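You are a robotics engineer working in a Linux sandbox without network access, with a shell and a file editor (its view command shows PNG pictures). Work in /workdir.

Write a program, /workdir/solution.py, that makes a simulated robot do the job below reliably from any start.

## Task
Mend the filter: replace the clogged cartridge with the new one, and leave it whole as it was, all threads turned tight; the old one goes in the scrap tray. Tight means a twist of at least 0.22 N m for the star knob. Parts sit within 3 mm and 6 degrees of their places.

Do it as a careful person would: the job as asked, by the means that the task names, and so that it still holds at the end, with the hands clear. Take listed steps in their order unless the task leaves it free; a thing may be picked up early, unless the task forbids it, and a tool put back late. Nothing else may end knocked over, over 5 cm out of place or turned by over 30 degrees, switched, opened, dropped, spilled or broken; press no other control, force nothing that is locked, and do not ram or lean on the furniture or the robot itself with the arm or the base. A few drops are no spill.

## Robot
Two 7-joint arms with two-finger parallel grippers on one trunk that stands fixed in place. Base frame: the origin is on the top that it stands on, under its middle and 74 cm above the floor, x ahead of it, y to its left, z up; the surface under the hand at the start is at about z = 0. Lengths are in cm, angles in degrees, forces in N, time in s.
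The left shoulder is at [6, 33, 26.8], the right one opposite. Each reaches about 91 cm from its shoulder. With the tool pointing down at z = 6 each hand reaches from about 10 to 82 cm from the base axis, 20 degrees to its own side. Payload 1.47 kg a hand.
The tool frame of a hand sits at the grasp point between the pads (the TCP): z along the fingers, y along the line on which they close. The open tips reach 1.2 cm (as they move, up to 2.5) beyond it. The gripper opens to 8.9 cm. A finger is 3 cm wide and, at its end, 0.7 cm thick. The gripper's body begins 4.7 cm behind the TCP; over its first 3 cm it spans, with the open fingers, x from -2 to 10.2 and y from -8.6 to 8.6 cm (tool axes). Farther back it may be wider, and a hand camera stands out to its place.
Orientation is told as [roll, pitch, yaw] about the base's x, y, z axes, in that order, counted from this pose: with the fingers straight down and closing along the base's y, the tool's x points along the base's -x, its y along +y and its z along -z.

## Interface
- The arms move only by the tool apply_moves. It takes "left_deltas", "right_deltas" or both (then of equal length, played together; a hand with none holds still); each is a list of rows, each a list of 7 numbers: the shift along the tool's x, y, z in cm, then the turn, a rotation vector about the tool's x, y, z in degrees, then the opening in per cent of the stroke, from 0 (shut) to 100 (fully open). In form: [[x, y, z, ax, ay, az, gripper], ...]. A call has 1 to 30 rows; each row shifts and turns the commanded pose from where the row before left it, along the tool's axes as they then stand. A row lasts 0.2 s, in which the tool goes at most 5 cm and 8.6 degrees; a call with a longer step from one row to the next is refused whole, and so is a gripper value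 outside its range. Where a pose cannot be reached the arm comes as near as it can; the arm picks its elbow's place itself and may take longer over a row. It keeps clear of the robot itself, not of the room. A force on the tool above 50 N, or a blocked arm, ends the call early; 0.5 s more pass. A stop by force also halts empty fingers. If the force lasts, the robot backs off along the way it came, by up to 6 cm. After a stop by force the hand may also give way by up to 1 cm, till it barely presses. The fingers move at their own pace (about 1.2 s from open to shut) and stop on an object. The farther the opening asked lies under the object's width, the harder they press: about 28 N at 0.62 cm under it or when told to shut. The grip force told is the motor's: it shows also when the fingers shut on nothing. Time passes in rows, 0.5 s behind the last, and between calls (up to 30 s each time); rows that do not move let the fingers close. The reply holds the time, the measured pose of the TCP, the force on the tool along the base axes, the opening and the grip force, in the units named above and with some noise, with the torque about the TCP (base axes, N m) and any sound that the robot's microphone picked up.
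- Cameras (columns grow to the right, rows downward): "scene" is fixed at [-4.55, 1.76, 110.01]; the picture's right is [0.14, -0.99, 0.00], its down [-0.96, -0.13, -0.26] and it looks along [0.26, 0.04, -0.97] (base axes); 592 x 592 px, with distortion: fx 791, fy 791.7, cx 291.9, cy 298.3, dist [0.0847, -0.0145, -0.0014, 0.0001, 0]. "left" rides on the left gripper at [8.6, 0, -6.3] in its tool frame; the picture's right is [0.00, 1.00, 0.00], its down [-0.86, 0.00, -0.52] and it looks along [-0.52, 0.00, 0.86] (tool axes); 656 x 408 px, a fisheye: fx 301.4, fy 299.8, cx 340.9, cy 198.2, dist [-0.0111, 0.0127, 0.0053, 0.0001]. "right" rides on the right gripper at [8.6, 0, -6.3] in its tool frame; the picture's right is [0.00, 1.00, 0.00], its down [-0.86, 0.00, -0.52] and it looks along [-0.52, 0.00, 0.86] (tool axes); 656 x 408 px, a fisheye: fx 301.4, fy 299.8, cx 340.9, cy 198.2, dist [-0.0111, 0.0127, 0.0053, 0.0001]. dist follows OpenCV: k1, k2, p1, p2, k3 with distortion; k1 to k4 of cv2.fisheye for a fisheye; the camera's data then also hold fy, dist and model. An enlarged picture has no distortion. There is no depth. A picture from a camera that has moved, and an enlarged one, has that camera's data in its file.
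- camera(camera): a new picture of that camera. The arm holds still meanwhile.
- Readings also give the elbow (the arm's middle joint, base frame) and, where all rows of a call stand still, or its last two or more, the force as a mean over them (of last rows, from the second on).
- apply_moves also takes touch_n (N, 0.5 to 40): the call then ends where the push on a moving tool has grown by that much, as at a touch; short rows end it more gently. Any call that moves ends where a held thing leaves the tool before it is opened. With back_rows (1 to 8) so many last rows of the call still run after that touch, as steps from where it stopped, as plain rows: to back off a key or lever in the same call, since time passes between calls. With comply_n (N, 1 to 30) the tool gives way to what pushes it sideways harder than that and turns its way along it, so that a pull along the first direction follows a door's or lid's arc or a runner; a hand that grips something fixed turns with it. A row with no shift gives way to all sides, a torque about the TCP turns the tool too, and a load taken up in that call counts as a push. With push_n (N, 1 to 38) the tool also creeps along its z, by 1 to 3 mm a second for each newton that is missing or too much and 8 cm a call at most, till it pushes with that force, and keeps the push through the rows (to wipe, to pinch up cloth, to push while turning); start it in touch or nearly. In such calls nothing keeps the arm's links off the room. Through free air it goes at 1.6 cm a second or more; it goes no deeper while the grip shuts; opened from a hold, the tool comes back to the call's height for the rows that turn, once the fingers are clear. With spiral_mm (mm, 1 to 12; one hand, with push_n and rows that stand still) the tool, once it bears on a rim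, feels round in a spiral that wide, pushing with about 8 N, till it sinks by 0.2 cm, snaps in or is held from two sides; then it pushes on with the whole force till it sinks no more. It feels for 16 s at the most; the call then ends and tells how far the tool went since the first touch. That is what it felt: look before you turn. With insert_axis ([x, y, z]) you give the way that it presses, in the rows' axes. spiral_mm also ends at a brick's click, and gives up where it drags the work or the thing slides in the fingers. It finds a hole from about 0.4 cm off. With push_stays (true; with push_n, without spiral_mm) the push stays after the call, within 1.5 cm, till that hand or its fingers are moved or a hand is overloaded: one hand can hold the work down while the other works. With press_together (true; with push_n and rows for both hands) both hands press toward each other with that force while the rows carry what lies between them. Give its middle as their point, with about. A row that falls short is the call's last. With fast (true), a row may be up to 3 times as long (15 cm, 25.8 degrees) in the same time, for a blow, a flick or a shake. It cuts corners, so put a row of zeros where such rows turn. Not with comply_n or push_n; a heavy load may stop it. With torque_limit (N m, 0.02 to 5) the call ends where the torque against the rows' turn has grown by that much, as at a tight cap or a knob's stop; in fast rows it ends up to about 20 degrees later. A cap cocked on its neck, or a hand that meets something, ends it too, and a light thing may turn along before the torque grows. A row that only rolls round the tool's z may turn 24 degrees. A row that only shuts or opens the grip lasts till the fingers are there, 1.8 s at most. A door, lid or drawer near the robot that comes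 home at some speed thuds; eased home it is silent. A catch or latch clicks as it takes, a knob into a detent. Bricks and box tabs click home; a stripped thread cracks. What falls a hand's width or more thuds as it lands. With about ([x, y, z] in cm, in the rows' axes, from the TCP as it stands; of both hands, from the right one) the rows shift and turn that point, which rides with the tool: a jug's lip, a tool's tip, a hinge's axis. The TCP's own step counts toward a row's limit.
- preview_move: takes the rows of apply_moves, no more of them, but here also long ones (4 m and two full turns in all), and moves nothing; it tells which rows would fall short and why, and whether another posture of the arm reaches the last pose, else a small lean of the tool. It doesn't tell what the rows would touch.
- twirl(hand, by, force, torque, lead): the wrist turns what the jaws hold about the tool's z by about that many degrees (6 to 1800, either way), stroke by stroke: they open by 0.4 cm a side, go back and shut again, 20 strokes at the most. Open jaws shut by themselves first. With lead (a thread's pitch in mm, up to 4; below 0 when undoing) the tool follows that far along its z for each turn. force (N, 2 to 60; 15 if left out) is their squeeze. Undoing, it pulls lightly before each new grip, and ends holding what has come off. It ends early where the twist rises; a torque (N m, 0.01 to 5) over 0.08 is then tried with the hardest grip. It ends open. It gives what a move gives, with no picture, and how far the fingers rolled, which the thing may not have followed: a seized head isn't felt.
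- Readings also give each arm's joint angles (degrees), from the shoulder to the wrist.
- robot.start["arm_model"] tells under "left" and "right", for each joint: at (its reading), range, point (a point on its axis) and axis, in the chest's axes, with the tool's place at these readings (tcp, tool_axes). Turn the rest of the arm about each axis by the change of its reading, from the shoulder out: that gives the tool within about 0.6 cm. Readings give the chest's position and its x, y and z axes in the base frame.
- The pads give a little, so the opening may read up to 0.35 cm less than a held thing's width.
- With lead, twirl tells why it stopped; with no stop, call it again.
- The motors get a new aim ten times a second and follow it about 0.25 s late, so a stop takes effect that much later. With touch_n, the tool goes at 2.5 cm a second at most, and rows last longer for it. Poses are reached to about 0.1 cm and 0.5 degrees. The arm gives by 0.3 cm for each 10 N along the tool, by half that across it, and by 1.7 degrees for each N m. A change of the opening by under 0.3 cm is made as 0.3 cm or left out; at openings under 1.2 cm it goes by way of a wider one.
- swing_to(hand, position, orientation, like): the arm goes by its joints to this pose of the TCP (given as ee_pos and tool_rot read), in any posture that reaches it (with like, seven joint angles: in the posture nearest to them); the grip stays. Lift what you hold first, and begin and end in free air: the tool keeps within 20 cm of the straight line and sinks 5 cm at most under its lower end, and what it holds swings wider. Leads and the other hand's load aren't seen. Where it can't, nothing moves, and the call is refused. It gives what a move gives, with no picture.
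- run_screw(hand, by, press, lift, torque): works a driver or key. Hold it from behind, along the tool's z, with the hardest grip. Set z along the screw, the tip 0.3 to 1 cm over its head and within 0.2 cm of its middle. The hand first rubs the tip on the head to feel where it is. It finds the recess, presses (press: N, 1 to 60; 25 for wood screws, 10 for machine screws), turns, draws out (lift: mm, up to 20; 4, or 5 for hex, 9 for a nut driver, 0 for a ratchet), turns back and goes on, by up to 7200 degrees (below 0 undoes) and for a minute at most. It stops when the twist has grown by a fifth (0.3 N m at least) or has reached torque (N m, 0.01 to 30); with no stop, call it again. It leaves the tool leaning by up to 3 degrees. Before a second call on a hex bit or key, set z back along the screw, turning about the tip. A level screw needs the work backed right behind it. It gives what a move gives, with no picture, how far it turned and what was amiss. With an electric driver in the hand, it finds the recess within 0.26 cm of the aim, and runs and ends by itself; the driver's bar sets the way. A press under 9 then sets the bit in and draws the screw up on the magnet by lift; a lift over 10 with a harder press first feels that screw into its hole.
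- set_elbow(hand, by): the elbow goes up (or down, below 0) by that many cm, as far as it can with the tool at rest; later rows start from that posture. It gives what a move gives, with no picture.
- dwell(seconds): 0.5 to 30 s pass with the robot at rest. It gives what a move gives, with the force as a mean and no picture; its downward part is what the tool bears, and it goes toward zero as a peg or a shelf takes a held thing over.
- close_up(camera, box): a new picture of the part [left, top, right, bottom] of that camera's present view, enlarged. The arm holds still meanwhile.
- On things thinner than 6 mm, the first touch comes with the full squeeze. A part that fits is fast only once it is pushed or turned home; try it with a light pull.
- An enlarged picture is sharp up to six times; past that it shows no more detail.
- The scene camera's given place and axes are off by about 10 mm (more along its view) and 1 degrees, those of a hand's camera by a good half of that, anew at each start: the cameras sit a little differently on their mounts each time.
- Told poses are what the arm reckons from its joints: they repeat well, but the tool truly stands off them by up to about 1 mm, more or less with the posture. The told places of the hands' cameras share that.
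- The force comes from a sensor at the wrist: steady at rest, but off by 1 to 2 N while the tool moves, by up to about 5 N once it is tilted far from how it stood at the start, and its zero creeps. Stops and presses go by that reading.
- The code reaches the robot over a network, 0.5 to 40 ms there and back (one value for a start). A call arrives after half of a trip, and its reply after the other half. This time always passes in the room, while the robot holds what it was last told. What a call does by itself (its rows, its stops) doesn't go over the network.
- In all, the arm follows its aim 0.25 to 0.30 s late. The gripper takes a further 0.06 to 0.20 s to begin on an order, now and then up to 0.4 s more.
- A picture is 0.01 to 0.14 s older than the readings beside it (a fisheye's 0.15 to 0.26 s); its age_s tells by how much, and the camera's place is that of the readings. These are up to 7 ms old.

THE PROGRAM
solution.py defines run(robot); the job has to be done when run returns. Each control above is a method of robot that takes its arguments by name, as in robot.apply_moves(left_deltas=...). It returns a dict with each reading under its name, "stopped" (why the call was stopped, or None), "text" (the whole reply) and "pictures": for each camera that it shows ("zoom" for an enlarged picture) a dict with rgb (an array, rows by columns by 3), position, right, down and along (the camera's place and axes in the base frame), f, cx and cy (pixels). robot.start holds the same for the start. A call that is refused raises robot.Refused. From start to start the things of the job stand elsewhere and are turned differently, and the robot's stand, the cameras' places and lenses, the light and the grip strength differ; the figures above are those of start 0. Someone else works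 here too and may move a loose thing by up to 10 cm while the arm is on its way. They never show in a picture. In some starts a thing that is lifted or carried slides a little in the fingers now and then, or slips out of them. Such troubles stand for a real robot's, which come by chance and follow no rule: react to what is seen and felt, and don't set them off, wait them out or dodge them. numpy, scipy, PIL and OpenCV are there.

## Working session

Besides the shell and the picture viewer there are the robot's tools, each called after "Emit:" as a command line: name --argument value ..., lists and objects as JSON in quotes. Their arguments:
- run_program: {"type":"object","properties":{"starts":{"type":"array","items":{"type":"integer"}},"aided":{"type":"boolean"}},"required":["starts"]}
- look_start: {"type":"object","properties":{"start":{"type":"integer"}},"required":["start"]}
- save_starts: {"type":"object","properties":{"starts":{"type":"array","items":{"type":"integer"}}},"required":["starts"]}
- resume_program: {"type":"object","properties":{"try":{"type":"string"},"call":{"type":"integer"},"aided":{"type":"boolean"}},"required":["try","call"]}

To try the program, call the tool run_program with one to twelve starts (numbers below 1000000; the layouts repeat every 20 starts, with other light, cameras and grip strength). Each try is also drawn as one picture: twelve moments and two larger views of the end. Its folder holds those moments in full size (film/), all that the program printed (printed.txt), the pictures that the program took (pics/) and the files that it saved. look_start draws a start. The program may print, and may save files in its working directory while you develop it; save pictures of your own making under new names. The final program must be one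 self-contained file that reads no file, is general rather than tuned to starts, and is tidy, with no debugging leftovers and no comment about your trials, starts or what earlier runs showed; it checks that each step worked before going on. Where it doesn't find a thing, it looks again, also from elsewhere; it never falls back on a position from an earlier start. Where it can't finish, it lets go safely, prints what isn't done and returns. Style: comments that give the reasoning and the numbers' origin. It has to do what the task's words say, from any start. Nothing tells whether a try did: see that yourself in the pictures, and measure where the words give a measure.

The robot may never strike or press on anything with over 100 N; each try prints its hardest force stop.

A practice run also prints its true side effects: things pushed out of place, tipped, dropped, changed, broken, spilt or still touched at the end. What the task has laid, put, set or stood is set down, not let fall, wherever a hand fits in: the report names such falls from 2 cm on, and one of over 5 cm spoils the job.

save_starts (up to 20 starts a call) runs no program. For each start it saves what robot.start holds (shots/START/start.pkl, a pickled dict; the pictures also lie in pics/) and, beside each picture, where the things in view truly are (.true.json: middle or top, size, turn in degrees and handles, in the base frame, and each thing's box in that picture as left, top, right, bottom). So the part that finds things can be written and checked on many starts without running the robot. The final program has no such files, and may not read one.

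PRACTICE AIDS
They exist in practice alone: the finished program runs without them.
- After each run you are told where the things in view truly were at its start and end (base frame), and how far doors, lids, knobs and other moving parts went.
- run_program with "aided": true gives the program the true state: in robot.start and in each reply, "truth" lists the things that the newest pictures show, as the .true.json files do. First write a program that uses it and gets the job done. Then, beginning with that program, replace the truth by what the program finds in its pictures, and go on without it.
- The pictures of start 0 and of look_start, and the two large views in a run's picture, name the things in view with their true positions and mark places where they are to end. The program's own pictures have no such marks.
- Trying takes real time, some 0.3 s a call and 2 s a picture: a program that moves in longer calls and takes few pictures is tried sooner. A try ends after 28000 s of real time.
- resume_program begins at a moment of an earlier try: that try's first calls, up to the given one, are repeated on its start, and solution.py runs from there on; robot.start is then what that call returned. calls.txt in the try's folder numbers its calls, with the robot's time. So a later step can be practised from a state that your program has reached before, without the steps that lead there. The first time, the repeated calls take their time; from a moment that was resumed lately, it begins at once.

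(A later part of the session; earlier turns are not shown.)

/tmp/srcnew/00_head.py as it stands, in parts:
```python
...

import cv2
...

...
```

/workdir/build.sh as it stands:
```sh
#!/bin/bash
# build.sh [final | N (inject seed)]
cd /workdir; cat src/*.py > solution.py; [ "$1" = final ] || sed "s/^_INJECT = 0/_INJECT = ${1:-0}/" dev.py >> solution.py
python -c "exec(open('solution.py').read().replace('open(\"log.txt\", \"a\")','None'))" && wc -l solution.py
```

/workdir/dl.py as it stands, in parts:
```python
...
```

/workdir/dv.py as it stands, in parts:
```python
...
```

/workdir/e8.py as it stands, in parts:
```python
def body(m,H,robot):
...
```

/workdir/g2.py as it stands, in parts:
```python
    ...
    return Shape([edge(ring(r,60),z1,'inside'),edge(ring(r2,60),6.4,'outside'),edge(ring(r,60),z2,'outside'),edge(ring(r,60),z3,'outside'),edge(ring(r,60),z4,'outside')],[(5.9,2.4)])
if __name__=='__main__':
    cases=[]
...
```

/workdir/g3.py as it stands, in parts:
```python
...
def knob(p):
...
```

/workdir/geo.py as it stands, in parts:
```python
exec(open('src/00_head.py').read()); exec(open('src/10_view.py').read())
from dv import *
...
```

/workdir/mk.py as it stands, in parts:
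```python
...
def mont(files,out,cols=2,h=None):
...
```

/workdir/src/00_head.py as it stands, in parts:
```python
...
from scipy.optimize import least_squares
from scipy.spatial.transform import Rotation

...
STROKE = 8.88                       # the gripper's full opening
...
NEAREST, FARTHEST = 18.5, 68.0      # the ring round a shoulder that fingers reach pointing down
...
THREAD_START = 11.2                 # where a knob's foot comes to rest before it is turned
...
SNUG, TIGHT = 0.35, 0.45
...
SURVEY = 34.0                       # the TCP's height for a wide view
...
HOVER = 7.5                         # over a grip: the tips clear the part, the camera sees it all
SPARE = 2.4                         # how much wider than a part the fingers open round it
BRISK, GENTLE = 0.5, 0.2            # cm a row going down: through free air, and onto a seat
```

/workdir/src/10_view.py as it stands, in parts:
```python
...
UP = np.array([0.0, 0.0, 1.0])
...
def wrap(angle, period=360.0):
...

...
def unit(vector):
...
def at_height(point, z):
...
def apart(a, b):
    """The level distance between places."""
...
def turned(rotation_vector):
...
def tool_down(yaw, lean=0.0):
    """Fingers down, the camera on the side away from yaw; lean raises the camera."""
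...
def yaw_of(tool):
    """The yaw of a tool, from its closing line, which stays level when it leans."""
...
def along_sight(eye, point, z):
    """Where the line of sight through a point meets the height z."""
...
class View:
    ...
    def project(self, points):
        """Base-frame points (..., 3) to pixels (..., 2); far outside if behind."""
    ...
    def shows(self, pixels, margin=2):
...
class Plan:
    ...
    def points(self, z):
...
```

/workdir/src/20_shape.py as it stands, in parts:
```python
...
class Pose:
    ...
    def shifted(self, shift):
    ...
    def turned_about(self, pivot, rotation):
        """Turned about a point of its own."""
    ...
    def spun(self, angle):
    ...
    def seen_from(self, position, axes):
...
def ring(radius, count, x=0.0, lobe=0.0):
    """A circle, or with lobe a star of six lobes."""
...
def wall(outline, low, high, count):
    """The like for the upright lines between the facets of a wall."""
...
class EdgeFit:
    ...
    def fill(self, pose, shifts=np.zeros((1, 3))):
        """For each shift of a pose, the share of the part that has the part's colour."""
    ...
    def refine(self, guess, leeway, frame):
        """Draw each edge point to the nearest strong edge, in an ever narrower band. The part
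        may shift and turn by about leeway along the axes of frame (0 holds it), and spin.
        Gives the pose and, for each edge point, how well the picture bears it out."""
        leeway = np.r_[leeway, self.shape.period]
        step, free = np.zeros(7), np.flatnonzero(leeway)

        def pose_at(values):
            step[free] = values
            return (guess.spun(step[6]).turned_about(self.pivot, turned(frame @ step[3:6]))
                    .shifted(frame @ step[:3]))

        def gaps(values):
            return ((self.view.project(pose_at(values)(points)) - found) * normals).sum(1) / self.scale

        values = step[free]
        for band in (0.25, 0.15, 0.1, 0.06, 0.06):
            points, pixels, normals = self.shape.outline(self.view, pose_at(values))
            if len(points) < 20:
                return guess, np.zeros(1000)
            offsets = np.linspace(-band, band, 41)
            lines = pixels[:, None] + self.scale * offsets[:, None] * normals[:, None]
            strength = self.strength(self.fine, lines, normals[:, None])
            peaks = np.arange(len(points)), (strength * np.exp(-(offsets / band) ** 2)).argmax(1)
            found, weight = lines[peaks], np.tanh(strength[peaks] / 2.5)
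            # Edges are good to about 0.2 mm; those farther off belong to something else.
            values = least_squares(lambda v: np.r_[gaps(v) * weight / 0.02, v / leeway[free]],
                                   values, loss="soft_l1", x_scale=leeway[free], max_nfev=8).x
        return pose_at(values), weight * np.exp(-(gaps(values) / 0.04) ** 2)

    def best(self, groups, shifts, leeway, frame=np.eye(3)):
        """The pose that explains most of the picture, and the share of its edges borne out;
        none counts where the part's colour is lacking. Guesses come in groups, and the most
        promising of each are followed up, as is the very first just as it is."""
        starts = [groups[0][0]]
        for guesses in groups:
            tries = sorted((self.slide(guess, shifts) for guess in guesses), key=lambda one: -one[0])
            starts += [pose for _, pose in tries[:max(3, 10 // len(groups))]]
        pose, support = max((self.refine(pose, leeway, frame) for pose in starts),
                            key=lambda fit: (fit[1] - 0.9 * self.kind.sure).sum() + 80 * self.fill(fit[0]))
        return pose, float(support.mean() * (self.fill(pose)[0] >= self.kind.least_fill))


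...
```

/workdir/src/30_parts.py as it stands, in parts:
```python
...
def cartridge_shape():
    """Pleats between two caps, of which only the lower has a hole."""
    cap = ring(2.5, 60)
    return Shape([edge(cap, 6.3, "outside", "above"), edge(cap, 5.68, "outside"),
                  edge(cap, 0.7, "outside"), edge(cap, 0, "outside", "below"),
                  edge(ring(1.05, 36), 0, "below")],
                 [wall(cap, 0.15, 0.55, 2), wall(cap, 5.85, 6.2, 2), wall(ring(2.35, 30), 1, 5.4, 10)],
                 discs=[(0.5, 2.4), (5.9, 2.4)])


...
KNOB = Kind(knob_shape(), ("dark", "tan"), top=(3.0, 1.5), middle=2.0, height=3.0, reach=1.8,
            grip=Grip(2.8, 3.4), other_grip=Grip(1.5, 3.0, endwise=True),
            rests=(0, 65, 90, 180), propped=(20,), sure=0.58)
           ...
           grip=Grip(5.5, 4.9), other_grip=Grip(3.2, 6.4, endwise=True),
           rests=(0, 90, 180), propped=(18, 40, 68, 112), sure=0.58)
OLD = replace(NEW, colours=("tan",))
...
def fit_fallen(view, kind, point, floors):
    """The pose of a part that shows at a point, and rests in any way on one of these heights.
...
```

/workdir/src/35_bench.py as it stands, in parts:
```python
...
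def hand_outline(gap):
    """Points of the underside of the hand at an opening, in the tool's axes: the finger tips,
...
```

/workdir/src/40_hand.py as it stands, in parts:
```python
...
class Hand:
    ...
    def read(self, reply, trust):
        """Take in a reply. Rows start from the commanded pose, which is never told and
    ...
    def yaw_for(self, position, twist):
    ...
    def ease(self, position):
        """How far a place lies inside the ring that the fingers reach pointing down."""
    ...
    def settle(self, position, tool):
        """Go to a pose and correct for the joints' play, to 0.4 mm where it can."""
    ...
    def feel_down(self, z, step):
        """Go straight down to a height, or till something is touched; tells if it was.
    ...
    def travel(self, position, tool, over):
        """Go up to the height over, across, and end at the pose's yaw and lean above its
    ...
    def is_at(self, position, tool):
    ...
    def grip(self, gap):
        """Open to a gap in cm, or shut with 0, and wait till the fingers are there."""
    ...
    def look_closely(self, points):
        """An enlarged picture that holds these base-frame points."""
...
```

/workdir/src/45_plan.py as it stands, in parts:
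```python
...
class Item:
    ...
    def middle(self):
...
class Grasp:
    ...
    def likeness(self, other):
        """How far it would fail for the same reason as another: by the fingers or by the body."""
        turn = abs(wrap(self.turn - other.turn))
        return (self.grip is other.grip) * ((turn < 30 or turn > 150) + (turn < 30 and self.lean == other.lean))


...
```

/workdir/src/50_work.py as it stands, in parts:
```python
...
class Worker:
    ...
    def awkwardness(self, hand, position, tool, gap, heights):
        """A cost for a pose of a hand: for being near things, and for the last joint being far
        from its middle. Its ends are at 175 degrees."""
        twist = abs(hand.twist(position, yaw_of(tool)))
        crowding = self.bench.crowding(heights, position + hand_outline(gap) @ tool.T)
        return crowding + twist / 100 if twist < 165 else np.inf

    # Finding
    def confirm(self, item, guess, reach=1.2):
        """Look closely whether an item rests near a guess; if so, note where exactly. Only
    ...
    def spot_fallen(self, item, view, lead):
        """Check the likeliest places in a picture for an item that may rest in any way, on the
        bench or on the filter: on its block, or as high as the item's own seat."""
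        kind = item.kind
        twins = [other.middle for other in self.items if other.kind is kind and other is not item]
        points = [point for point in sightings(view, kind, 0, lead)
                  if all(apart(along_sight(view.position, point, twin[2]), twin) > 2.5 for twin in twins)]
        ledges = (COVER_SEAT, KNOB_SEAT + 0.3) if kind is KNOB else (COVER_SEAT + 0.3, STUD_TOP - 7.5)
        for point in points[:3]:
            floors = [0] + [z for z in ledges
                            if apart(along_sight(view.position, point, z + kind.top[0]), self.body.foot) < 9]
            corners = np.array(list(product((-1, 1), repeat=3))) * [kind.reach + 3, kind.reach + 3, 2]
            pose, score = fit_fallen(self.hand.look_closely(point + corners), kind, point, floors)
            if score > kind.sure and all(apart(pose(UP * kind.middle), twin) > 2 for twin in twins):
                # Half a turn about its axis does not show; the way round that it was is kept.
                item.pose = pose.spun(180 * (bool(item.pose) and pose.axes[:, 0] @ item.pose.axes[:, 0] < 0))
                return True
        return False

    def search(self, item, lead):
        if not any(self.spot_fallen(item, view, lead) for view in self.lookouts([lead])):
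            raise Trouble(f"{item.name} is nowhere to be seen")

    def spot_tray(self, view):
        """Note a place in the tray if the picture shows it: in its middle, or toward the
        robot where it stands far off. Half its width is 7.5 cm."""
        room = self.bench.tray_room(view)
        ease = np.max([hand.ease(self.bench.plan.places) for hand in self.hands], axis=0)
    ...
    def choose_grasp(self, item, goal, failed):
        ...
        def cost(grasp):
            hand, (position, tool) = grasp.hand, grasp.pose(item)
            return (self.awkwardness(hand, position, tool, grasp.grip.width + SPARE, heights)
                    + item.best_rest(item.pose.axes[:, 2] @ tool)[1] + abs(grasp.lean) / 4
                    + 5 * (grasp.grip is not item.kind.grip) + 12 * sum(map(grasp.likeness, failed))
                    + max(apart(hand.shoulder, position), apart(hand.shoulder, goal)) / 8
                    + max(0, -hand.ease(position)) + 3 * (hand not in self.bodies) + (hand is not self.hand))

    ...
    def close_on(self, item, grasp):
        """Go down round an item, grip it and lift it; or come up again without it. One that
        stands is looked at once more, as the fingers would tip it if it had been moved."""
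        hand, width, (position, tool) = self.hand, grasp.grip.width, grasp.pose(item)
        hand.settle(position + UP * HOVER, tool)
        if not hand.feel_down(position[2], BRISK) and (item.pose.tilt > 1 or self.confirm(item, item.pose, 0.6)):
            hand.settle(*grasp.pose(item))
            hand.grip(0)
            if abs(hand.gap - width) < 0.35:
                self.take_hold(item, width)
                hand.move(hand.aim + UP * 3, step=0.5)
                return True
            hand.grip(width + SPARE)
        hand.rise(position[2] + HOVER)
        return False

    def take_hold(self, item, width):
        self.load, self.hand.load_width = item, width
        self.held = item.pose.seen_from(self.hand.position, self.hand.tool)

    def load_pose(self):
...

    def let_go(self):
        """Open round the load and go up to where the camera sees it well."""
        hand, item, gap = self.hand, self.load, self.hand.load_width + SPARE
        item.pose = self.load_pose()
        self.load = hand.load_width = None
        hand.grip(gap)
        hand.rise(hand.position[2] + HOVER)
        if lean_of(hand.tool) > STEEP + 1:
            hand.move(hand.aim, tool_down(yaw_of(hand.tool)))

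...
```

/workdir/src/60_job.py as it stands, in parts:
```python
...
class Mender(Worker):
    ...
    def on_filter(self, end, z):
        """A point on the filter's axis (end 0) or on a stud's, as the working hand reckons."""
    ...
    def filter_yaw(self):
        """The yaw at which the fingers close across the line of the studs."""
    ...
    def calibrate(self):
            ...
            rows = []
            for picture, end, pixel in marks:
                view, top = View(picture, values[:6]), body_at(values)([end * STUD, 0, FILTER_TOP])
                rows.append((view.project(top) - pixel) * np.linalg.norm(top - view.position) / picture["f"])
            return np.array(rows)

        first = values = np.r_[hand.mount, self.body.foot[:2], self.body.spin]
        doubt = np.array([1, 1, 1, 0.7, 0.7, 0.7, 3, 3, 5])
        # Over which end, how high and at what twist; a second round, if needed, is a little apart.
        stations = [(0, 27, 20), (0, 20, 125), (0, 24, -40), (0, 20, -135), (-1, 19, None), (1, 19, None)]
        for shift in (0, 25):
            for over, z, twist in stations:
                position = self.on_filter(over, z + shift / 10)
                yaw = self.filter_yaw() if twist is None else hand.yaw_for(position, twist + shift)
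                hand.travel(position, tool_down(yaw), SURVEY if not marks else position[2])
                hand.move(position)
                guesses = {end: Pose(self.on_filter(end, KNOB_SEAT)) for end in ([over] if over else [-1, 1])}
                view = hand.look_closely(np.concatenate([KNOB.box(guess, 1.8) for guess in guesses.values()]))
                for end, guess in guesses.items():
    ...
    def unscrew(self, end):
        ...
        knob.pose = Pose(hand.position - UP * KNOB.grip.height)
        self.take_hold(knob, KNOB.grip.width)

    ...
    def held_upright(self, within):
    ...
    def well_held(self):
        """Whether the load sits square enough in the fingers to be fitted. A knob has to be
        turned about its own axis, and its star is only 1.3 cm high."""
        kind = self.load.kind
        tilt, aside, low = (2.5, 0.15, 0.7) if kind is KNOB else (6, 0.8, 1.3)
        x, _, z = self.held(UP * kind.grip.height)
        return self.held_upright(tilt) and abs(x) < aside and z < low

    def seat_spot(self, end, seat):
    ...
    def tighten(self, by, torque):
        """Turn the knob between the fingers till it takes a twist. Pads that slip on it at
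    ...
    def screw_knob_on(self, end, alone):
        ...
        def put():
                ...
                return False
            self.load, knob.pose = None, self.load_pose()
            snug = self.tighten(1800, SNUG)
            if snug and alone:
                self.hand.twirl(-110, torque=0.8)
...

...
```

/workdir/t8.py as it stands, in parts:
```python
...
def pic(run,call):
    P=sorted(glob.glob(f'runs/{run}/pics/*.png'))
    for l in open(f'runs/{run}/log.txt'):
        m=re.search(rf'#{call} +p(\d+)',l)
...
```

```bash
cd /workdir && python t4.py zoom > /tmp/t4_before.txt; python - <<'E'
import re
p='src/20_shape.py'; s=open(p).read()
s=s.replace('''        Gives the pose and, for each edge point, how well the picture bears it out."""''','''        Gives the pose, the share of its edges that the picture bears out, and how many there are."""''')
s=s.replace("return guess, np.zeros(1000)","return guess, 0, 1000")
s=s.replace('''        return pose_at(values), weight * np.exp(-(gaps(values) / 0.04) ** 2)
''','''        # Points that pile up, as on a circle seen edge-on, count as one.
        counts = 1 / np.exp(-(cdist(pixels, pixels) / self.scale * 40 / self.kind.height) ** 2).sum(1)
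        support = np.average(weight * np.exp(-(gaps(values) / 0.04) ** 2), weights=counts)
        return pose_at(values), support, counts.sum()
''')
s=s.replace('''        pose, support = max((self.refine(pose, leeway, frame) for pose in starts),
                            key=lambda fit: (fit[1] - 0.9 * self.kind.sure).sum() + 80 * self.fill(fit[0]))
        return pose, float(support.mean() * (self.fill(pose)[0] >= self.kind.least_fill))
''','''
        def merit(fit):
            pose, support, count = fit
            return (support - 0.9 * kind.sure) * count + (15 + 100 * kind.least_fill) * self.fill(pose)[0]

        pose, support, _ = max((self.refine(pose, leeway, frame) for pose in starts), key=merit)
        return pose, support * (self.fill(pose)[0] >= kind.least_fill)
''').replace("        starts = [groups[0][0]]","        kind, starts = self.kind, [groups[0][0]]")
open(p,'w').write(s)
p='src/00_head.py'; s=open(p).read()
s=s.replace("from scipy.spatial.transform","from scipy.spatial.distance import cdist\nfrom scipy.spatial.transform"); open(p,'w').write(s)
p='src/30_parts.py'; s=open(p).read()
s=s.replace("wall(ring(2.35, 30), 1, 5.4, 10)","wall(ring(2.35, 30), 1, 5.4, 16)"); open(p,'w').write(s)
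E
python t8.py; python t4.py zoom > /tmp/t4_after.txt; cat /tmp/t4_before.txt; echo; cat /tmp/t4_after.txt
```

```text
392 0.58 19 [0.16 0.24 0.77] 3.1
394 0.57 19 [0.14 0.28 0.58] 3.0
415 0.68 17 [ 0.26  0.26 -0.03] 3.1
417 0.67 18 [0.27 0.22 0.18] 2.7
452 0.79 2 [ 0.6   0.82 -0.75] 2.6
464 0.58 17 [ 0.33 -0.1   0.39] 2.9
501 0.75 18 [-0.21  0.18 -0.4 ] 2.9
513 0.74 18 [-0.2   0.15 -0.28] 3.0
3:13 ar knob score 0.00 fill 0.00 tilt 0/180 err [-0.47 -0.46  0.  ] low 0.00 t 0.1
3:25 clogged ca score 0.96 fill 0.00 tilt 16/0 err [0.59 0.78 0.2 ] low -0.37 t 1.4
8:35 new cartri score 0.63 fill 0.00 tilt 91/90 err [0.09 0.1  0.08] low 0.03 t 1.1
13:19 cover score 0.38 fill 0.00 tilt 88/88 err [-0.1   0.28 -0.24] low -0.27 t 6.5
13:27 clogged ca score 0.95 fill 0.00 tilt 16/0 err [0.77 0.07 0.06] low -0.52 t 1.3

3:13 ar knob score 0.00 fill 0.00 tilt 0/180 err [-0.47 -0.46  0.  ] low 0.00 t 0.1
3:25 clogged ca score 0.97 fill 0.00 tilt 19/0 err [0.83 0.7  0.11] low -0.52 t 1.4
13:19 cover score 0.38 fill 0.00 tilt 88/88 err [-0.1   0.28 -0.24] low -0.27 t 6.1
13:25 clogged ca score 0.94 fill 0.00 tilt 17/0 err [ 0.07 -0.67  0.12] low -0.47 t 1.4
13:27 clogged ca score 0.95 fill 0.00 tilt 17/0 err [0.76 0.49 0.16] low -0.42 t 1.6
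```

```bash
cd /workdir && python - <<'E'
def sub(p,a,b):
    s=open(p).read(); assert s.count(a)==1,(p,a,s.count(a)); open(p,'w').write(s.replace(a,b))
W='src/50_work.py'; J='src/60_job.py'
sub('src/30_parts.py',"propped=(18, 40, 68, 112), sure=0.58","propped=(18, 40, 68, 112), sure=0.56")
sub(W,'''        for point in points[:3]:
            floors = [0] + [z for z in ledges
                            if apart(along_sight(view.position, point, z + kind.top[0]), self.body.foot) < 9]
            corners = np.array(list(product((-1, 1), repeat=3))) * [kind.reach + 3, kind.reach + 3, 2]
            pose, score = fit_fallen(self.hand.look_closely(point + corners), kind, point, floors)
            if score > kind.sure and all(apart(pose(UP * kind.middle), twin) > 2 for twin in twins):
                # Half a turn about its axis does not show; the way round that it was is kept.
                item.pose = pose.spun(180 * (bool(item.pose) and pose.axes[:, 0] @ item.pose.axes[:, 0] < 0))
                return True
        return False
''','''        corners = np.array(list(product((-1, 1), repeat=3))) * [kind.reach + 3, kind.reach + 3, 2]
        # Colours tell little against the filter's steel, so there the lead itself is tried too.
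        below = [at_height(lead, ledges[0] + kind.middle)] * bool(apart(lead, self.body.foot) < 9)
        best, found = kind.sure, None
        for point in points[:3] + [point for point in below if view.shows(view.project(point))]:
            floors = [0] + [z for z in ledges
                            if apart(along_sight(view.position, point, z + kind.top[0]), self.body.foot) < 9]
            pose, score = fit_fallen(self.hand.look_closely(point + corners), kind, point, floors)
            if score > best and all(apart(pose(UP * kind.middle), twin) > 2 for twin in twins):
                best, found = score, pose
                if score > kind.sure + 0.15:
                    break
        if found:  # Half a turn about its axis does not show; the way round that it was is kept.
            item.pose = found.spun(180 * (bool(item.pose) and found.axes[:, 0] @ item.pose.axes[:, 0] < 0))
        return bool(found)
''')
sub(W,'''        """A cost for a pose of a hand: for being near things, and for the last joint being far
        from its middle. Its ends are at 175 degrees."""
        twist = abs(hand.twist(position, yaw_of(tool)))
        crowding = self.bench.crowding(heights, position + hand_outline(gap) @ tool.T)
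        return crowding + twist / 100 if twist < 165 else np.inf
''','''        """A cost for a pose of a hand: for being near things, for the wrist being near either
        shoulder, and for the last joint being far from its middle. Its ends are at 175 degrees."""
        twist, wrist = abs(hand.twist(position, yaw_of(tool))), position - 20 * tool[:, 2]
        crowding = self.bench.crowding(heights, position + hand_outline(gap) @ tool.T)
        crowding += sum(3 * max(0, NEAREST + 3 * (other is not hand) - apart(wrist, other.shoulder))
                        for other in self.hands)
        return crowding + twist / 100 if twist < 165 else np.inf
''')
sub(W,'''                    + max(0, -hand.ease(position)) + 3 * (hand not in self.bodies) + (hand is not self.hand))''',
'''                    + 3 * (hand not in self.bodies) + (hand is not self.hand))''')
sub('src/45_plan.py','''        """How far it would fail for the same reason as another: by the fingers or by the body."""
        turn = abs(wrap(self.turn - other.turn))
        return (self.grip is other.grip) * ((turn < 30 or turn > 150) + (turn < 30 and self.lean == other.lean))
''','''        """How far it would fail for the same reason as another: by the fingers, by the
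        gripper's body or by the arm."""
        turn, same_lean = abs(wrap(self.turn - other.turn)), self.lean == other.lean
        return ((self.grip is other.grip) * ((turn < 30 or turn > 150) + (turn < 30 and same_lean))
                + (self.hand is other.hand and same_lean) / 4)
''')
sub(W,'''        hand, width, (position, tool) = self.hand, grasp.grip.width, grasp.pose(item)
        hand.settle(position + UP * HOVER, tool)
        if not hand.feel_down(position[2], BRISK) and (item.pose.tilt > 1 or self.confirm(item, item.pose, 0.6)):
            hand.settle(*grasp.pose(item))
            hand.grip(0)
            if abs(hand.gap - width) < 0.35:
                self.take_hold(item, width)
''','''        hand, width, (position, tool) = self.hand, grasp.grip.width, grasp.pose(item)
        hand.settle(position + UP * HOVER, tool)
        hand.feel_down(position[2], BRISK)
        if hand.is_at(position, tool) and (item.pose.tilt > 1 or self.confirm(item, item.pose, 0.6)):
            hand.settle(*grasp.pose(item))
            hand.grip(0)
            if abs(hand.gap - width) < 0.35:
                self.take_hold(item, grasp.grip)
''')
sub(W,'''    def take_hold(self, item, width):
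        self.load, self.hand.load_width = item, width
        self.held = item.pose.seen_from(self.hand.position, self.hand.tool)
''','''    def take_hold(self, item, grip):
        """The pads turn what they close on square to them, and centre it."""
        held, between = item.pose.seen_from(self.hand.position, self.hand.tool), UP * grip.height
        square = unit(held.axes[:, 2] * ([0, 1, 0] if grip.endwise else [1, 0, 1]))
        held = held.turned_about(between, turned(np.degrees(np.cross(held.axes[:, 2], square))))
        self.load, self.held = item, held.shifted(held(between) * [0, -1, 0])
        self.hand.load_width = grip.width
''')
sub(J,"self.take_hold(knob, KNOB.grip.width)","self.take_hold(knob, KNOB.grip)")
sub(J,'''        """Whether the load sits square enough in the fingers to be fitted. A knob has to be
        turned about its own axis, and its star is only 1.3 cm high."""
        kind = self.load.kind
        tilt, aside, low = (2.5, 0.15, 0.7) if kind is KNOB else (6, 0.8, 1.3)
        x, _, z = self.held(UP * kind.grip.height)
        return self.held_upright(tilt) and abs(x) < aside and z < low
''','''        """Whether the load sits square enough in the fingers, and far enough on their pads,
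        to be pushed home."""
        x, _, z = self.held(UP * self.load.kind.grip.height)
        return self.held_upright(6) and abs(x) < 0.8 and z < 1.1
''')
sub(J,'''            self.load, knob.pose = None, self.load_pose()
            snug = self.tighten(1800, SNUG)
''','''            # It stays on the stud's tip while the fingers are centred on the stud's axis.
            self.open_up()
            self.hand.settle(self.on_filter(end, THREAD_START + KNOB.grip.height), tool_down(self.filter_yaw()))
            snug = self.tighten(1800, SNUG)
''')
sub(W,'''    def let_go(self):
        """Open round the load and go up to where the camera sees it well."""
        hand, item, gap = self.hand, self.load, self.hand.load_width + SPARE
        item.pose = self.load_pose()
        self.load = hand.load_width = None
        hand.grip(gap)
        hand.rise''','''    def open_up(self):
        self.load.pose, gap = self.load_pose(), self.hand.load_width + SPARE
        self.load = self.hand.load_width = None
        self.hand.grip(gap)

    def let_go(self):
        """Open round the load and go up to where the camera sees it well."""
        hand = self.hand
        self.open_up()
        hand.rise''')
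sub(J,'''        # Over which end, how high and at what twist; a second round, if needed, is a little apart.
        stations = [(0, 27, 20), (0, 20, 125), (0, 24, -40), (0, 20, -135), (-1, 19, None), (1, 19, None)]
        for shift in (0, 25):
            for over, z, twist in stations:
                position = self.on_filter(over, z + shift / 10)
                yaw = self.filter_yaw() if twist is None else hand.yaw_for(position, twist + shift)
                hand.travel(position, tool_down(yaw), SURVEY if not marks else position[2])
''','''        # Over which end, how high and at what twist. The last have a knob as near as a load is,
        # yet 1 cm below the open tips. A second round, if needed, is a little apart.
        stations = [(0, 27, 20), (0, 20, 125), (0, 23, -135),
                    (-1, 16, -100), (-1, 16, 80), (1, 16, 130), (1, 16, -50)]
        hand.grip(STROKE)
        for shift in (0, 25):
            for over, z, twist in stations:
                position = self.on_filter(over, z + shift / 25)
                hand.travel(position, tool_down(hand.yaw_for(position, twist + shift)),
                            SURVEY if not marks else position[2])
''')
E
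./build.sh
```

```text
1720 solution.py
```

Emit:
run_program --starts '[18,2,3]' --aided true

```text
start 18: the program ran to its end; ended at 1551 s after 535 calls; force stops 0; side effects: none; picture: runs/029_start18/film.png
truly, at the start (base frame, cm): cartridge middle [16.7, 23.1, 3.2], turned -67.0 degrees; filter cover middle [24.0, -8.0, 7.7], turned -90.0 degrees; star knob middle [24.0, -1.8, 12.0], turned -90.0 degrees; star knob middle [24.0, -14.2, 12.0], turned -90.0 degrees; clogged cartridge middle [24.0, -8.0, 6.2], turned -90.0 degrees; scrap tray top [24.7, -32.1, 0.4], turned -97.0 degrees; leaflet middle [58.8, 3.4, 13.3], turned -88.0 degrees; scrap tray middle [24.7, -32.1, 1.5], turned -97.0 degrees
truly, at the end (base frame, cm): cartridge middle [24.0, -8.0, 6.2], turned 103.0 degrees; filter cover middle [24.0, -8.0, 7.7], turned -90.0 degrees; star knob middle [24.0, -1.8, 12.0], turned -119.0 degrees; clogged cartridge middle [24.1, -30.9, 3.6], turned -141.0 degrees; scrap tray top [24.7, -32.1, 0.4], turned -97.0 degrees

start 2: the program ran to its end; ended at 1511 s after 484 calls; force stops 0; side effects: none; picture: runs/029_start2/film.png
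truly, at the start (base frame, cm): cartridge middle [23.3, 11.6, 3.2], turned -44.0 degrees; filter cover middle [29.0, -3.0, 7.7], turned -90.0 degrees; star knob middle [29.0, 3.2, 12.0], turned -90.0 degrees; star knob middle [29.0, -9.2, 12.0], turned -90.0 degrees; clogged cartridge middle [29.0, -3.0, 6.2], turned -90.0 degrees; scrap tray top [33.7, -29.1, 0.4], turned -92.0 degrees; leaflet middle [59.2, -13.3, 13.3], turned -98.0 degrees; scrap tray middle [33.7, -29.1, 1.5], turned -92.0 degrees
truly, at the end (base frame, cm): cartridge middle [29.0, -3.0, 6.2], turned -13.0 degrees; filter cover middle [29.0, -3.0, 7.7], turned -90.0 degrees; star knob middle [29.0, 3.2, 12.0], turned 155.0 degrees; star knob middle [29.0, -9.2, 12.0], turned -69.0 degrees; clogged cartridge middle [33.4, -30.0, 3.6], turned -145.0 degrees; scrap tray top [33.7, -29.1, 0.4], turned -92.0 degrees

start 3: the program ran to its end; ended at 1583 s after 536 calls; force stops 0; side effects: none; picture: runs/029_start3/film.png
truly, at the start (base frame, cm): cartridge middle [36.2, 16.7, 3.2], turned 149.0 degrees; filter cover middle [24.0, 7.0, 7.7], turned -90.0 degrees; star knob middle [24.0, 13.2, 12.0], turned -90.0 degrees; star knob middle [24.0, 0.8, 12.0], turned -90.0 degrees; clogged cartridge middle [24.0, 7.0, 6.2], turned -90.0 degrees; scrap tray top [19.9, -18.3, 0.4], turned -101.0 degrees; leaflet middle [56.8, 10.9, 13.3], turned -84.0 degrees; scrap tray middle [19.9, -18.3, 1.5], turned -101.0 degrees
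truly, at the end (base frame, cm): cartridge middle [24.0, 7.0, 6.2], turned 139.0 degrees; filter cover middle [24.0, 7.0, 7.7], turned -90.0 degrees; star knob middle [24.0, 13.2, 12.0], turned -2.0 degrees; star knob middle [24.0, 0.8, 12.0], turned 74.0 degrees; clogged cartridge middle [20.2, -16.8, 3.6], turned -104.0 degrees; scrap tray top [19.9, -18.3, 0.4], turned -101.0 degrees; white strainer block middle [20.5, -85.5, 0.7], turned -90.0 degrees
```

```bash
cd /workdir && cat > fl <<'E'
#!/bin/bash
for d in runs/$1_start*; do r=$(basename $d); echo -n "== $r"; ./lg $r 190 | awk '/fit_part/{f=1} f' | grep -E "fit_load\(|lower ->|check_load" | awk '/fit_load\(/{printf " | %s ",$5; n=0} /check_load/{if(n++==0) printf "%s%s%s ", $8,$9,$10} /lower ->/{printf "L%s ", $6}'; echo; done
E
chmod +x fl; ./fl 029; ./ev 029; grep -h "calibrate ->" runs/029*/log.txt runs/027_start{18,2,3}/log.txt | cut -c18-
```

```text
== 029_start18 | 3.00, P[-1.49,-0.04,5.26] L-0.03  | 3.00, P[-0.0,-0.03,5.47] L0.06  | 2.40, P[-0.06,-0.1,10.91] L-0.14  | 11.20, P[0.0,-0.08,2.89] L0.04  | 11.20, P[-0.19,-0.06,2.77] L0.08 
== 029_start2 | 3.00, P[0.05,-0.17,5.42] L0.06  | 2.40, P[0.12,-0.16,10.75] L-0.10  | 11.20, P[0.23,-0.16,2.73] L0.04  | 11.20, P[-0.04,-0.04,2.82] L0.06 
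== 029_start3 | 3.00, P[0.02,-0.01,5.45] L1.25  | 2.40, P[-0.09,-0.03,10.89] L1.44  | 11.20, P[-0.01,-0.01,2.77] L0.10  | 11.20, P[-0.11,-0.13,2.79] L0.06 
== 029_start18 1550.8 #535 p91  END cpu 32.226331611
 911.1 #337 p63  fit_load -> False 
== 029_start2 1511.0 #484 p84  END cpu 31.164378759
== 029_start3 1582.7 #536 p91  END cpu 35.791629699
1229.8 #435 p78  close_on(first, G(left h2.8 turn 120 lean 0)) -> False 
1256.2 #445 p79  search(first, [36.03, -4.96, 2.0])
calibrate -> None P[24.0, -8.1, 0.0] tilt 0.0 spin -90 [-0.01 -0.27  0.29  0.72  0.24  0.23]
calibrate -> None P[23.97, -7.95, 0.0] tilt 0.0 spin -90 [-0.76 -0.06  1.49 -0.06 -0.23 -0.05]
calibrate -> None P[28.82, -2.94, 0.0] tilt 0.0 spin -90 [-0.42  0.05 -1.62 -0.46 -0.7   0.57]
calibrate -> None P[29.04, -2.97, 0.0] tilt 0.0 spin -90 [ 0.15 -0.29 -1.42 -0.68 -0.15  0.18]
calibrate -> None P[24.07, 7.07, 0.0] tilt 0.0 spin -90 [-0.47  0.14 -0.88 -0.1   0.71 -0.1 ]
calibrate -> None P[23.89, 6.99, 0.0] tilt 0.0 spin -90 [ 0.15 -0.19 -1.38  0.4  -0.2  -0.14]
calibrate -> None P[24.0, -8.1, 0.0] tilt 0.0 spin -90 [-0.01 -0.28  0.28  0.73  0.23  0.26]
calibrate -> None P[23.97, -7.96, 0.0] tilt 0.0 spin -90 [-0.73 -0.07  1.51 -0.03 -0.14 -0.13]
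calibrate -> None P[28.81, -2.95, 0.0] tilt 0.0 spin -90 [-0.38 -0.02 -1.6  -0.28 -0.58  0.49]
calibrate -> None P[29.04, -2.96, 0.0] tilt 0.0 spin -90 [ 0.16 -0.3  -1.43 -0.66 -0.14  0.17]
calibrate -> None P[24.05, 7.06, 0.0] tilt 0.0 spin 90 [-0.54  0.15 -0.87 -0.12  0.51 -0.08]
calibrate -> None P[23.89, 6.99, 0.0] tilt 0.0 spin 90 [ 0.14 -0.2  -1.38  0.44 -0.21 -0.23]
```

```bash
cd /workdir && ./build.sh 2
```

```text
1720 solution.py
```

Emit:
run_program --starts '[6,7,8,9]' --aided true

```text
start 6: the program ran to its end; ended at 781 s after 261 calls; force stops 0; side effects: rinse clogged was dropped, not set down; picture: runs/030_start6/film.png
truly, at the start (base frame, cm): cartridge middle [23.3, 28.2, 3.2], turned -108.0 degrees; filter cover middle [29.0, 12.0, 7.7], turned -90.0 degrees; star knob middle [29.0, 18.2, 12.0], turned -90.0 degrees; star knob middle [29.0, 5.8, 12.0], turned -90.0 degrees; clogged cartridge middle [29.0, 12.0, 6.2], turned -90.0 degrees; scrap tray top [17.4, -15.0, 0.4], turned -74.0 degrees; leaflet middle [56.2, 1.3, 13.3], turned -98.0 degrees
truly, at the end (base frame, cm): cartridge middle [23.3, 28.2, 3.2], turned -108.0 degrees; filter cover middle [48.1, 35.0, 5.3], turned 3.0 degrees; star knob middle [32.0, -6.0, 1.5], turned 122.0 degrees; star knob middle [36.2, 28.0, 1.5], turned 170.0 degrees; clogged cartridge middle [6.0, 6.0, 3.2], turned 89.0 degrees; scrap tray top [17.4, -15.0, 0.4], turned -74.0 degrees; white strainer block middle [25.5, -80.5, 0.7], turned -90.0 degrees
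Stopped: the left arm cannot get to [ 17. -16.  23.]. Not done: put the clogged cartridge in the tray; seat the new cartridge; put the cover on; screw the second knob on; screw the first knob on; turn both knobs tight.

start 7: the program ran to its end; ended at 2244 s after 959 calls; force stops 0; side effects: rinse knob0 on the floor; picture: runs/030_start7/film.png
truly, at the start (base frame, cm): cartridge middle [24.0, 44.7, 3.2], turned -17.0 degrees; filter cover middle [29.0, 12.0, 7.7], turned -90.0 degrees; star knob middle [29.0, 18.2, 12.0], turned -90.0 degrees; star knob middle [29.0, 5.8, 12.0], turned -90.0 degrees; clogged cartridge middle [29.0, 12.0, 6.2], turned -90.0 degrees; scrap tray top [30.3, -7.6, 0.4], turned -87.0 degrees; scrap tray middle [30.3, -7.6, 1.5], turned -87.0 degrees; leaflet middle [61.5, 21.0, 13.3], turned -85.0 degrees
truly, at the end (base frame, cm): cartridge middle [24.0, 44.7, 3.2], turned -16.0 degrees; filter cover middle [29.0, 12.0, 7.7], turned -90.0 degrees; star knob middle [57.6, 55.8, 1.5], turned 106.0 degrees; clogged cartridge middle [29.0, 12.0, 6.2], turned -90.0 degrees; scrap tray top [30.3, -7.6, 0.4], turned -87.0 degrees; white strainer block middle [25.5, -80.5, 0.7], turned -90.0 degrees
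Stopped: the second knob cannot be gripped. Not done: take the second knob off; take the cover off; put the clogged cartridge in the tray; seat the new cartridge; put the cover on; screw the second knob on; screw the first knob on; turn both knobs tight.

start 8: the program ran to its end; ended at 1193 s after 510 calls; force stops 0; side effects: rinse clogged was dropped, not set down; picture: runs/030_start8/film.png
truly, at the start (base frame, cm): cartridge middle [29.8, 33.4, 3.2], turned -90.0 degrees; filter cover middle [24.0, 7.0, 7.7], turned -90.0 degrees; star knob middle [24.0, 13.2, 12.0], turned -90.0 degrees; star knob middle [24.0, 0.8, 12.0], turned -90.0 degrees; clogged cartridge middle [24.0, 7.0, 6.2], turned -90.0 degrees; scrap tray top [24.7, -20.9, 0.4], turned -121.0 degrees; leaflet middle [59.4, -3.3, 13.3], turned -91.0 degrees; scrap tray middle [24.7, -20.9, 1.5], turned -121.0 degrees
truly, at the end (base frame, cm): cartridge middle [27.0, -6.3, 2.5], turned 177.0 degrees; filter cover middle [44.0, 31.0, 5.3], turned -3.0 degrees; star knob middle [36.9, 7.1, 1.5], turned 138.0 degrees; star knob middle [35.9, 19.1, 1.5], turned 154.0 degrees; clogged cartridge middle [25.1, -20.2, 3.6], turned -101.0 degrees; scrap tray top [24.7, -21.0, 0.4], turned -121.0 degrees; white strainer block middle [20.5, -85.5, 0.7], turned -90.0 degrees
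Stopped: the new cartridge cannot be gripped. Not done: seat the new cartridge; put the cover on; screw the second knob on; screw the first knob on; turn both knobs tight.

start 9: the program ran to its end; ended at 2090 s after 858 calls; force stops 0; side effects: none; picture: runs/030_start9/film.png
truly, at the start (base frame, cm): cartridge middle [32.4, 34.8, 3.2], turned -7.0 degrees; filter cover middle [29.0, 7.0, 7.7], turned -90.0 degrees; star knob middle [29.0, 13.2, 12.0], turned -90.0 degrees; star knob middle [29.0, 0.8, 12.0], turned -90.0 degrees; clogged cartridge middle [29.0, 7.0, 6.2], turned -90.0 degrees; scrap tray top [24.5, -20.5, 0.4], turned -121.0 degrees; leaflet middle [57.8, 4.5, 13.3], turned -95.0 degrees; scrap tray middle [24.5, -20.5, 1.5], turned -121.0 degrees
truly, at the end (base frame, cm): cartridge middle [29.0, 7.0, 6.2], turned -103.0 degrees; filter cover middle [29.0, 7.0, 7.7], turned -90.0 degrees; star knob middle [29.0, 13.2, 12.0], turned 70.0 degrees; star knob middle [29.0, 0.8, 12.0], turned -69.0 degrees; clogged cartridge middle [27.1, -20.0, 2.9], turned -97.0 degrees; scrap tray top [24.4, -20.5, 0.4], turned -121.0 degrees; white strainer block middle [25.5, -85.5, 0.7], turned -90.0 degrees
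```

```bash
cd /workdir && for s in 6 8; do echo "== $s"; ./rc 030_start$s 1,200 150 | awk '/INJECT/{f=1} f' | tail -42; done
```

```text
== 6
#259 INJECT the clogged cartridge
#259 SOUND heard: thud
== 8
#329 ff[0] -> (P[24.79, -20.16, 0.16] tilt 1.9 spin 10, 0.84) TRUE clogge off [-0.2, -0.03, -0.24] tilt 0
#329 cg G(right h5.5 turn 200 lean 0) 
#335 fl (P[24.8, -20.12, 0.39] tilt 2.0 spin -177, 0.81) TRUE clogge off [-0.2, 0.04, -0.01] tilt 0
#346 close True 
#371 set_down -> True 
#374 is_in_tray([25.04, -20.03, 3.63]) -> True 
#374 cg G(left h5.5 turn 300 lean 0) 
#394 close True 
#397 INJECT the new cartridge
#397 SOUND heard: thud
#399 search(new, [24.67, 10.27, 23.03])
#405 ff[0, 2.70, 5.00] -> (P[22.14, 12.45, 0.21] tilt 17.5 spin -22, 0.35) TRUE star k off [-14.78, 4.38, 1.76] tilt 0
#407 ff[0, 2.70, 5.00] -> (P[27.45, 7.65, 2.43] tilt 74.0 spin 92, 0.42) TRUE star k off [-9.55, 3.62, 1.82] tilt 0
#409 ff[0, 2.70, 5.00] -> (P[24.13, 6.77, 8.08] tilt 89.5 spin -90, 0.44) TRUE cartri off [-2.84, 9.87, 5.61] tilt 90
#411 ff[0, 2.70, 5.00] -> (P[25.87, 11.28, 4.37] tilt 17.5 spin 26, 0.36) TRUE star k off [-10.94, 3.22, 5.93] tilt 0
#416 ff[0, 2.70, 5.00] -> (P[22.71, 14.3, 2.42] tilt 88.8 spin -91, 0.45) TRUE star k off [-14.23, 4.0, 0.98] tilt 0
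#418 ff[0, 2.70, 5.00] -> (P[21.54, 12.29, 7.32] tilt 90.6 spin -0, 0.51) TRUE star k off [-11.16, -6.82, 5.79] tilt 0
#420 ff[0] -> (P[26.81, -9.53, 2.6] tilt 90.2 spin 86, 0.76) TRUE cartri off [0.02, -0.03, 0.09] tilt 90
#420 cg G(left h5.5 turn 180 lean -25) 
#428 fl (P[26.85, -9.42, 2.6] tilt 90.2 spin 86, 0.80) TRUE cartri off [0.07, 0.07, 0.09] tilt 90
#431 close False 
#431 cg G(left h3.2 turn 90 lean 0) 
#440 fl (P[27.28, -3.24, 2.55] tilt 88.7 spin -93, 0.69) TRUE cartri off [0.09, -0.13, 0.12] tilt 90
#440 cg G(left h5.5 turn 180 lean 0) 
#448 fl (P[27.25, -3.3, 2.51] tilt 88.2 spin -94, 0.73) TRUE cartri off [0.04, -0.19, 0.11] tilt 90
#452 close False 
#452 cg G(left h5.5 turn 180 lean 15) 
#460 fl (P[26.81, -9.54, 2.55] tilt 91.0 spin 86, 0.71) TRUE cartri off [0.03, -0.05, -0.0] tilt 90
#460 cg G(right h3.2 turn 90 lean 0) 
#470 fl (P[27.21, -3.13, 2.61] tilt 88.8 spin -93, 0.69) TRUE cartri off [0.01, -0.02, 0.18] tilt 90
#470 cg G(right h5.5 turn 180 lean 15) 
#478 fl (P[26.73, -9.47, 2.58] tilt 90.8 spin 86, 0.69) TRUE cartri off [-0.05, 0.02, 0.04] tilt 90
#478 cg G(right h3.2 turn 90 lean 0) 
#485 fl (P[27.21, -3.11, 2.58] tilt 88.8 spin -94, 0.68) TRUE cartri off [0.02, -0.0, 0.15] tilt 90
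#485 cg G(right h5.5 turn 180 lean 15) 
#493 fl (P[26.72, -9.44, 2.59] tilt 90.8 spin 86, 0.69) TRUE cartri off [-0.06, 0.05, 0.05] tilt 90
#493 cg G(right h3.2 turn 90 lean 0) 
#500 fl (P[27.23, -3.12, 2.6] tilt 88.7 spin -94, 0.69) TRUE cartri off [0.03, -0.01, 0.17] tilt 90
#500 cg G(right h5.5 turn 180 lean 15) 
#508 fl (P[26.71, -9.45, 2.58] tilt 90.9 spin 86, 0.68) TRUE cartri off [-0.07, 0.05, 0.03] tilt 90
#508 !! pick Trouble the new cartridge cannot be gripped
#508 PRINT Stopped: the new cartridge cannot be gripped. Not done: seat the new cartridge; put the cover on; screw the second knob on; screw the first
```

```bash
cd /workdir && ./lg 030_start6 200 | tail -16; ./lg 030_start8 200 | grep -E "#(429|43[01]|449|45[012]) "; ./rc 030_start7 1,200 130 | awk '/INJECT/{f=1} f' | head -50; cat > pc.py <<'E'
"""pc.py RUN call call ... -> v/a.png"""
from dl import *
import re,sys
def pic(run,call):
    P=sorted(glob.glob(f'runs/{run}/pics/*.png'))
    for l in open(f'runs/{run}/log.txt'):
        m=re.search(rf'#(\d+) +p(\d+)',l)
        if m and int(m[1])>=call: return P[int(m[2])]
if __name__=='__main__':
    L=[]
    for a in sys.argv[1:]:
        if 'start' in a: run=a; continue
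        im=(255*(cv2.imread(pic(run,int(a)))/255.)**0.7).astype(np.uint8); cv2.putText(im,a,(6,30),0,1,(0,255,255),2); L.append(im)
    mont(L,'v/a.png',4,320)
E
python pc.py 030_start8 420 428 440 448 460 470
```

```text
 756.3 #246 p48  fd(8.52, 0.50) -> False [28.95, 12.06, 8.54] gap 7.27
 757.3 #248 p49  fit_standing(rise=1.00) -> (P[28.97, 12.1, 3.05] spin 90, 0.80) 
 765.8 #255 p49  close_on(clogged, G(left h5.5 turn 140 lean 0)) -> True 
 765.8 #255 p49  put_in_tray()
 771.0 #258 p49  swing([17.0, -16.01, 23.0], tool(103)) [17.38, -15.11, 23.02] gap 4.92
 771.0 #258 p49  !! put_in_tray Blocked the left arm cannot get to [ 17. -16.  23.]
 771.0 #258 p49  !! scrap_old Blocked the left arm cannot get to [ 17. -16.  23.]
 771.0 #258 p49  PRINT Stopped: the left arm cannot get to [ 17. -16.  23.]. Not done: put the clogged cartridge in the tray; seat the new cartridge; put the cover on; screw the second knob on; screw 
 771.0 #258 p49  set_aside()
 771.0 #258 p49  free_spot((), ()) -> S([32.0, 39.0, 0.0] yaw -87 tilt 0 most 30) 
 771.0 #259 p49  INJECT the clogged cartridge
 775.9 #259 p49  SOUND heard: thud
 775.9 #259 p49  !! set_aside Slipped 
 775.9 #259 p49  park(left)
 780.6 #261 p49  swing([14.29, 63.9, 38.0], tool(-105)) [14.23, 63.93, 38.0] gap 0.0
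 780.6 #261 p49  END cpu 20.333936
1023.4 #430 p80  fd(3.13, 0.50) -> True [27.18, -3.92, 8.49] gap 7.35
1024.3 #431 p80  close_on(new, G(left h5.5 turn 180 lean -25)) -> False 
1024.3 #431 p80  choose_grasp(new, [23.94, 7.11, 0.0], (G(left h5.5 turn 180 lean -25))) -> G(left h3.2 turn 90 lean 0) 
1065.1 #451 p82  fd(2.68, 0.50) -> True [26.98, -8.75, 4.7] gap 7.35
1066.2 #452 p82  close_on(new, G(left h5.5 turn 180 lean 0)) -> False 
1066.2 #452 p82  choose_grasp(new, [23.94, 7.11, 0.0], (G(left h5.5 turn 180 lean -25), G(left h5.5 turn 180 lean 0))) -> G(left h5.5 turn 180 lean 15) 
#146 INJECT the first knob
#148 search(first, [36.08, 27.96, 12.82])
#154 ff[0] -> (P[37.62, 38.13, 3.05] tilt 179.1 spin -7, 0.84) TRUE star k off [-0.09, 0.06, 0.05] tilt 180
#154 cg G(left h2.8 turn 240 lean -25) 
#161 fl (P[37.66, 38.17, 2.99] tilt 178.1 spin -6, 0.79) TRUE star k off [-0.07, 0.03, -0.01] tilt 180
#170 close True 
#172 free ([55.0, 62.0, 0.0] yaw -149 tilt 90 most 65) 
#195 fl (P[54.15, 61.03, 1.73] tilt 89.6 spin 37, 0.85) TRUE star k off [-0.05, 0.13, 0.04] tilt 90
#195 set_down -> True 
#195 set_aside -> False 
#195 cg G(left h2.8 turn 180 lean -15) 
#203 fl (P[54.16, 61.05, 1.73] tilt 90.1 spin 37, 0.89) TRUE star k off [-0.04, 0.15, 0.03] tilt 90
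#209 close True 
#211 free ([58.0, 56.0, 0.0] yaw -156 tilt 0 most 65) 
#237 set_down -> True 
#237 set_aside -> True 
#250 free ([36.0, 28.0, 0.0] yaw 171 tilt 0 most 30) 
#260 INJECT the second knob
#260 SOUND heard: thud
#262 search(second, [36.04, 27.93, 12.24])
#268 ff[0] -> (P[31.7, 34.69, 3.09] tilt 179.0 spin 16, 0.84) TRUE star k off [-0.02, 0.1, 0.09] tilt 180
#268 cg G(left h2.8 turn 220 lean -25) 
#275 fl (P[31.65, 34.7, 2.91] tilt 177.2 spin 17, 0.80) TRUE star k off [-0.1, 0.05, -0.09] tilt 180
#281 STOP apply_moves stopped in row 7 (left hand): the held thing left the tool
#281 !! close_on Slipped 
#281 !! pick Slipped 
#283 search(second, [31.58, 34.63, 5.61])
#289 ff[0] -> (P[31.65, 34.67, 2.97] tilt 178.3 spin -35, 0.85) TRUE star k off [-0.09, 0.06, -0.03] tilt 180
#289 cg G(left h2.8 turn 140 lean -25) 
#296 fl (P[31.75, 34.65, 3.03] tilt 177.9 spin -35, 0.78) TRUE star k off [0.01, 0.08, 0.03] tilt 180
#307 close False 
#307 cg G(left h2.8 turn 220 lean -25) 
#315 fl (P[31.59, 35.97, 2.94] tilt 165.9 spin -37, 0.09) TRUE star k off [-8.71, 1.28, -0.02] tilt 180
#315 search(second, [31.7, 34.69, 1.03])
#321 ff[0] -> (P[24.72, 43.89, 0.72] tilt 19.1 spin 82, 0.51) TRUE cartri off [1.19, -0.98, -1.06] tilt 0
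#323 ff[0] -> (P[40.0, 34.54, 3.3] tilt 179.8 spin 17, 0.97) TRUE star k off [-0.0, 0.04, 0.3] tilt 180
#323 cg G(left h2.8 turn 100 lean -25) 
#330 fl (P[40.03, 34.55, 2.99] tilt 177.7 spin 17, 0.79) TRUE star k off [0.02, 0.11, -0.01] tilt 180
#339 close True 
#341 free ([47.0, 72.0, 0.0] yaw -136 tilt 90 most 65) 
#343 STOP apply_moves stopped in row 21 (left hand): the held thing left the tool
#343 SOUND heard: thud, thud
#344 SOUND heard: thud
#345 search(second, [44.32, 61.22, 27.97])
#352 ff[0] -> (P[26.76, 44.67, 2.09] tilt 70.7 spin 132, 0.59) TRUE cartri off [1.82, 1.03, -0.62] tilt 0
#354 ff[0] -> (P[9.03, 57.34, -0.33] tilt 90.1 spin 98, 0.42) TRUE cartri off [-15.17, 14.12, -3.53] tilt 0
#356 ff[0] -> (P[53.1, 40.43, 1.15] tilt 85.9 spin -175, 0.39) TRUE star k off [-5.99, -15.5, -0.25] tilt 0
#356 cg G(left h2.8 turn 180 lean -15) 
#362 fl (P[25.47, 44.81, 1.29] tilt 52.0 spin 135, 0.46) TRUE cartri off [0.64, 0.94, -0.99] tilt 0
#362 search(second, [25.5, 46.08, 2.75])
```

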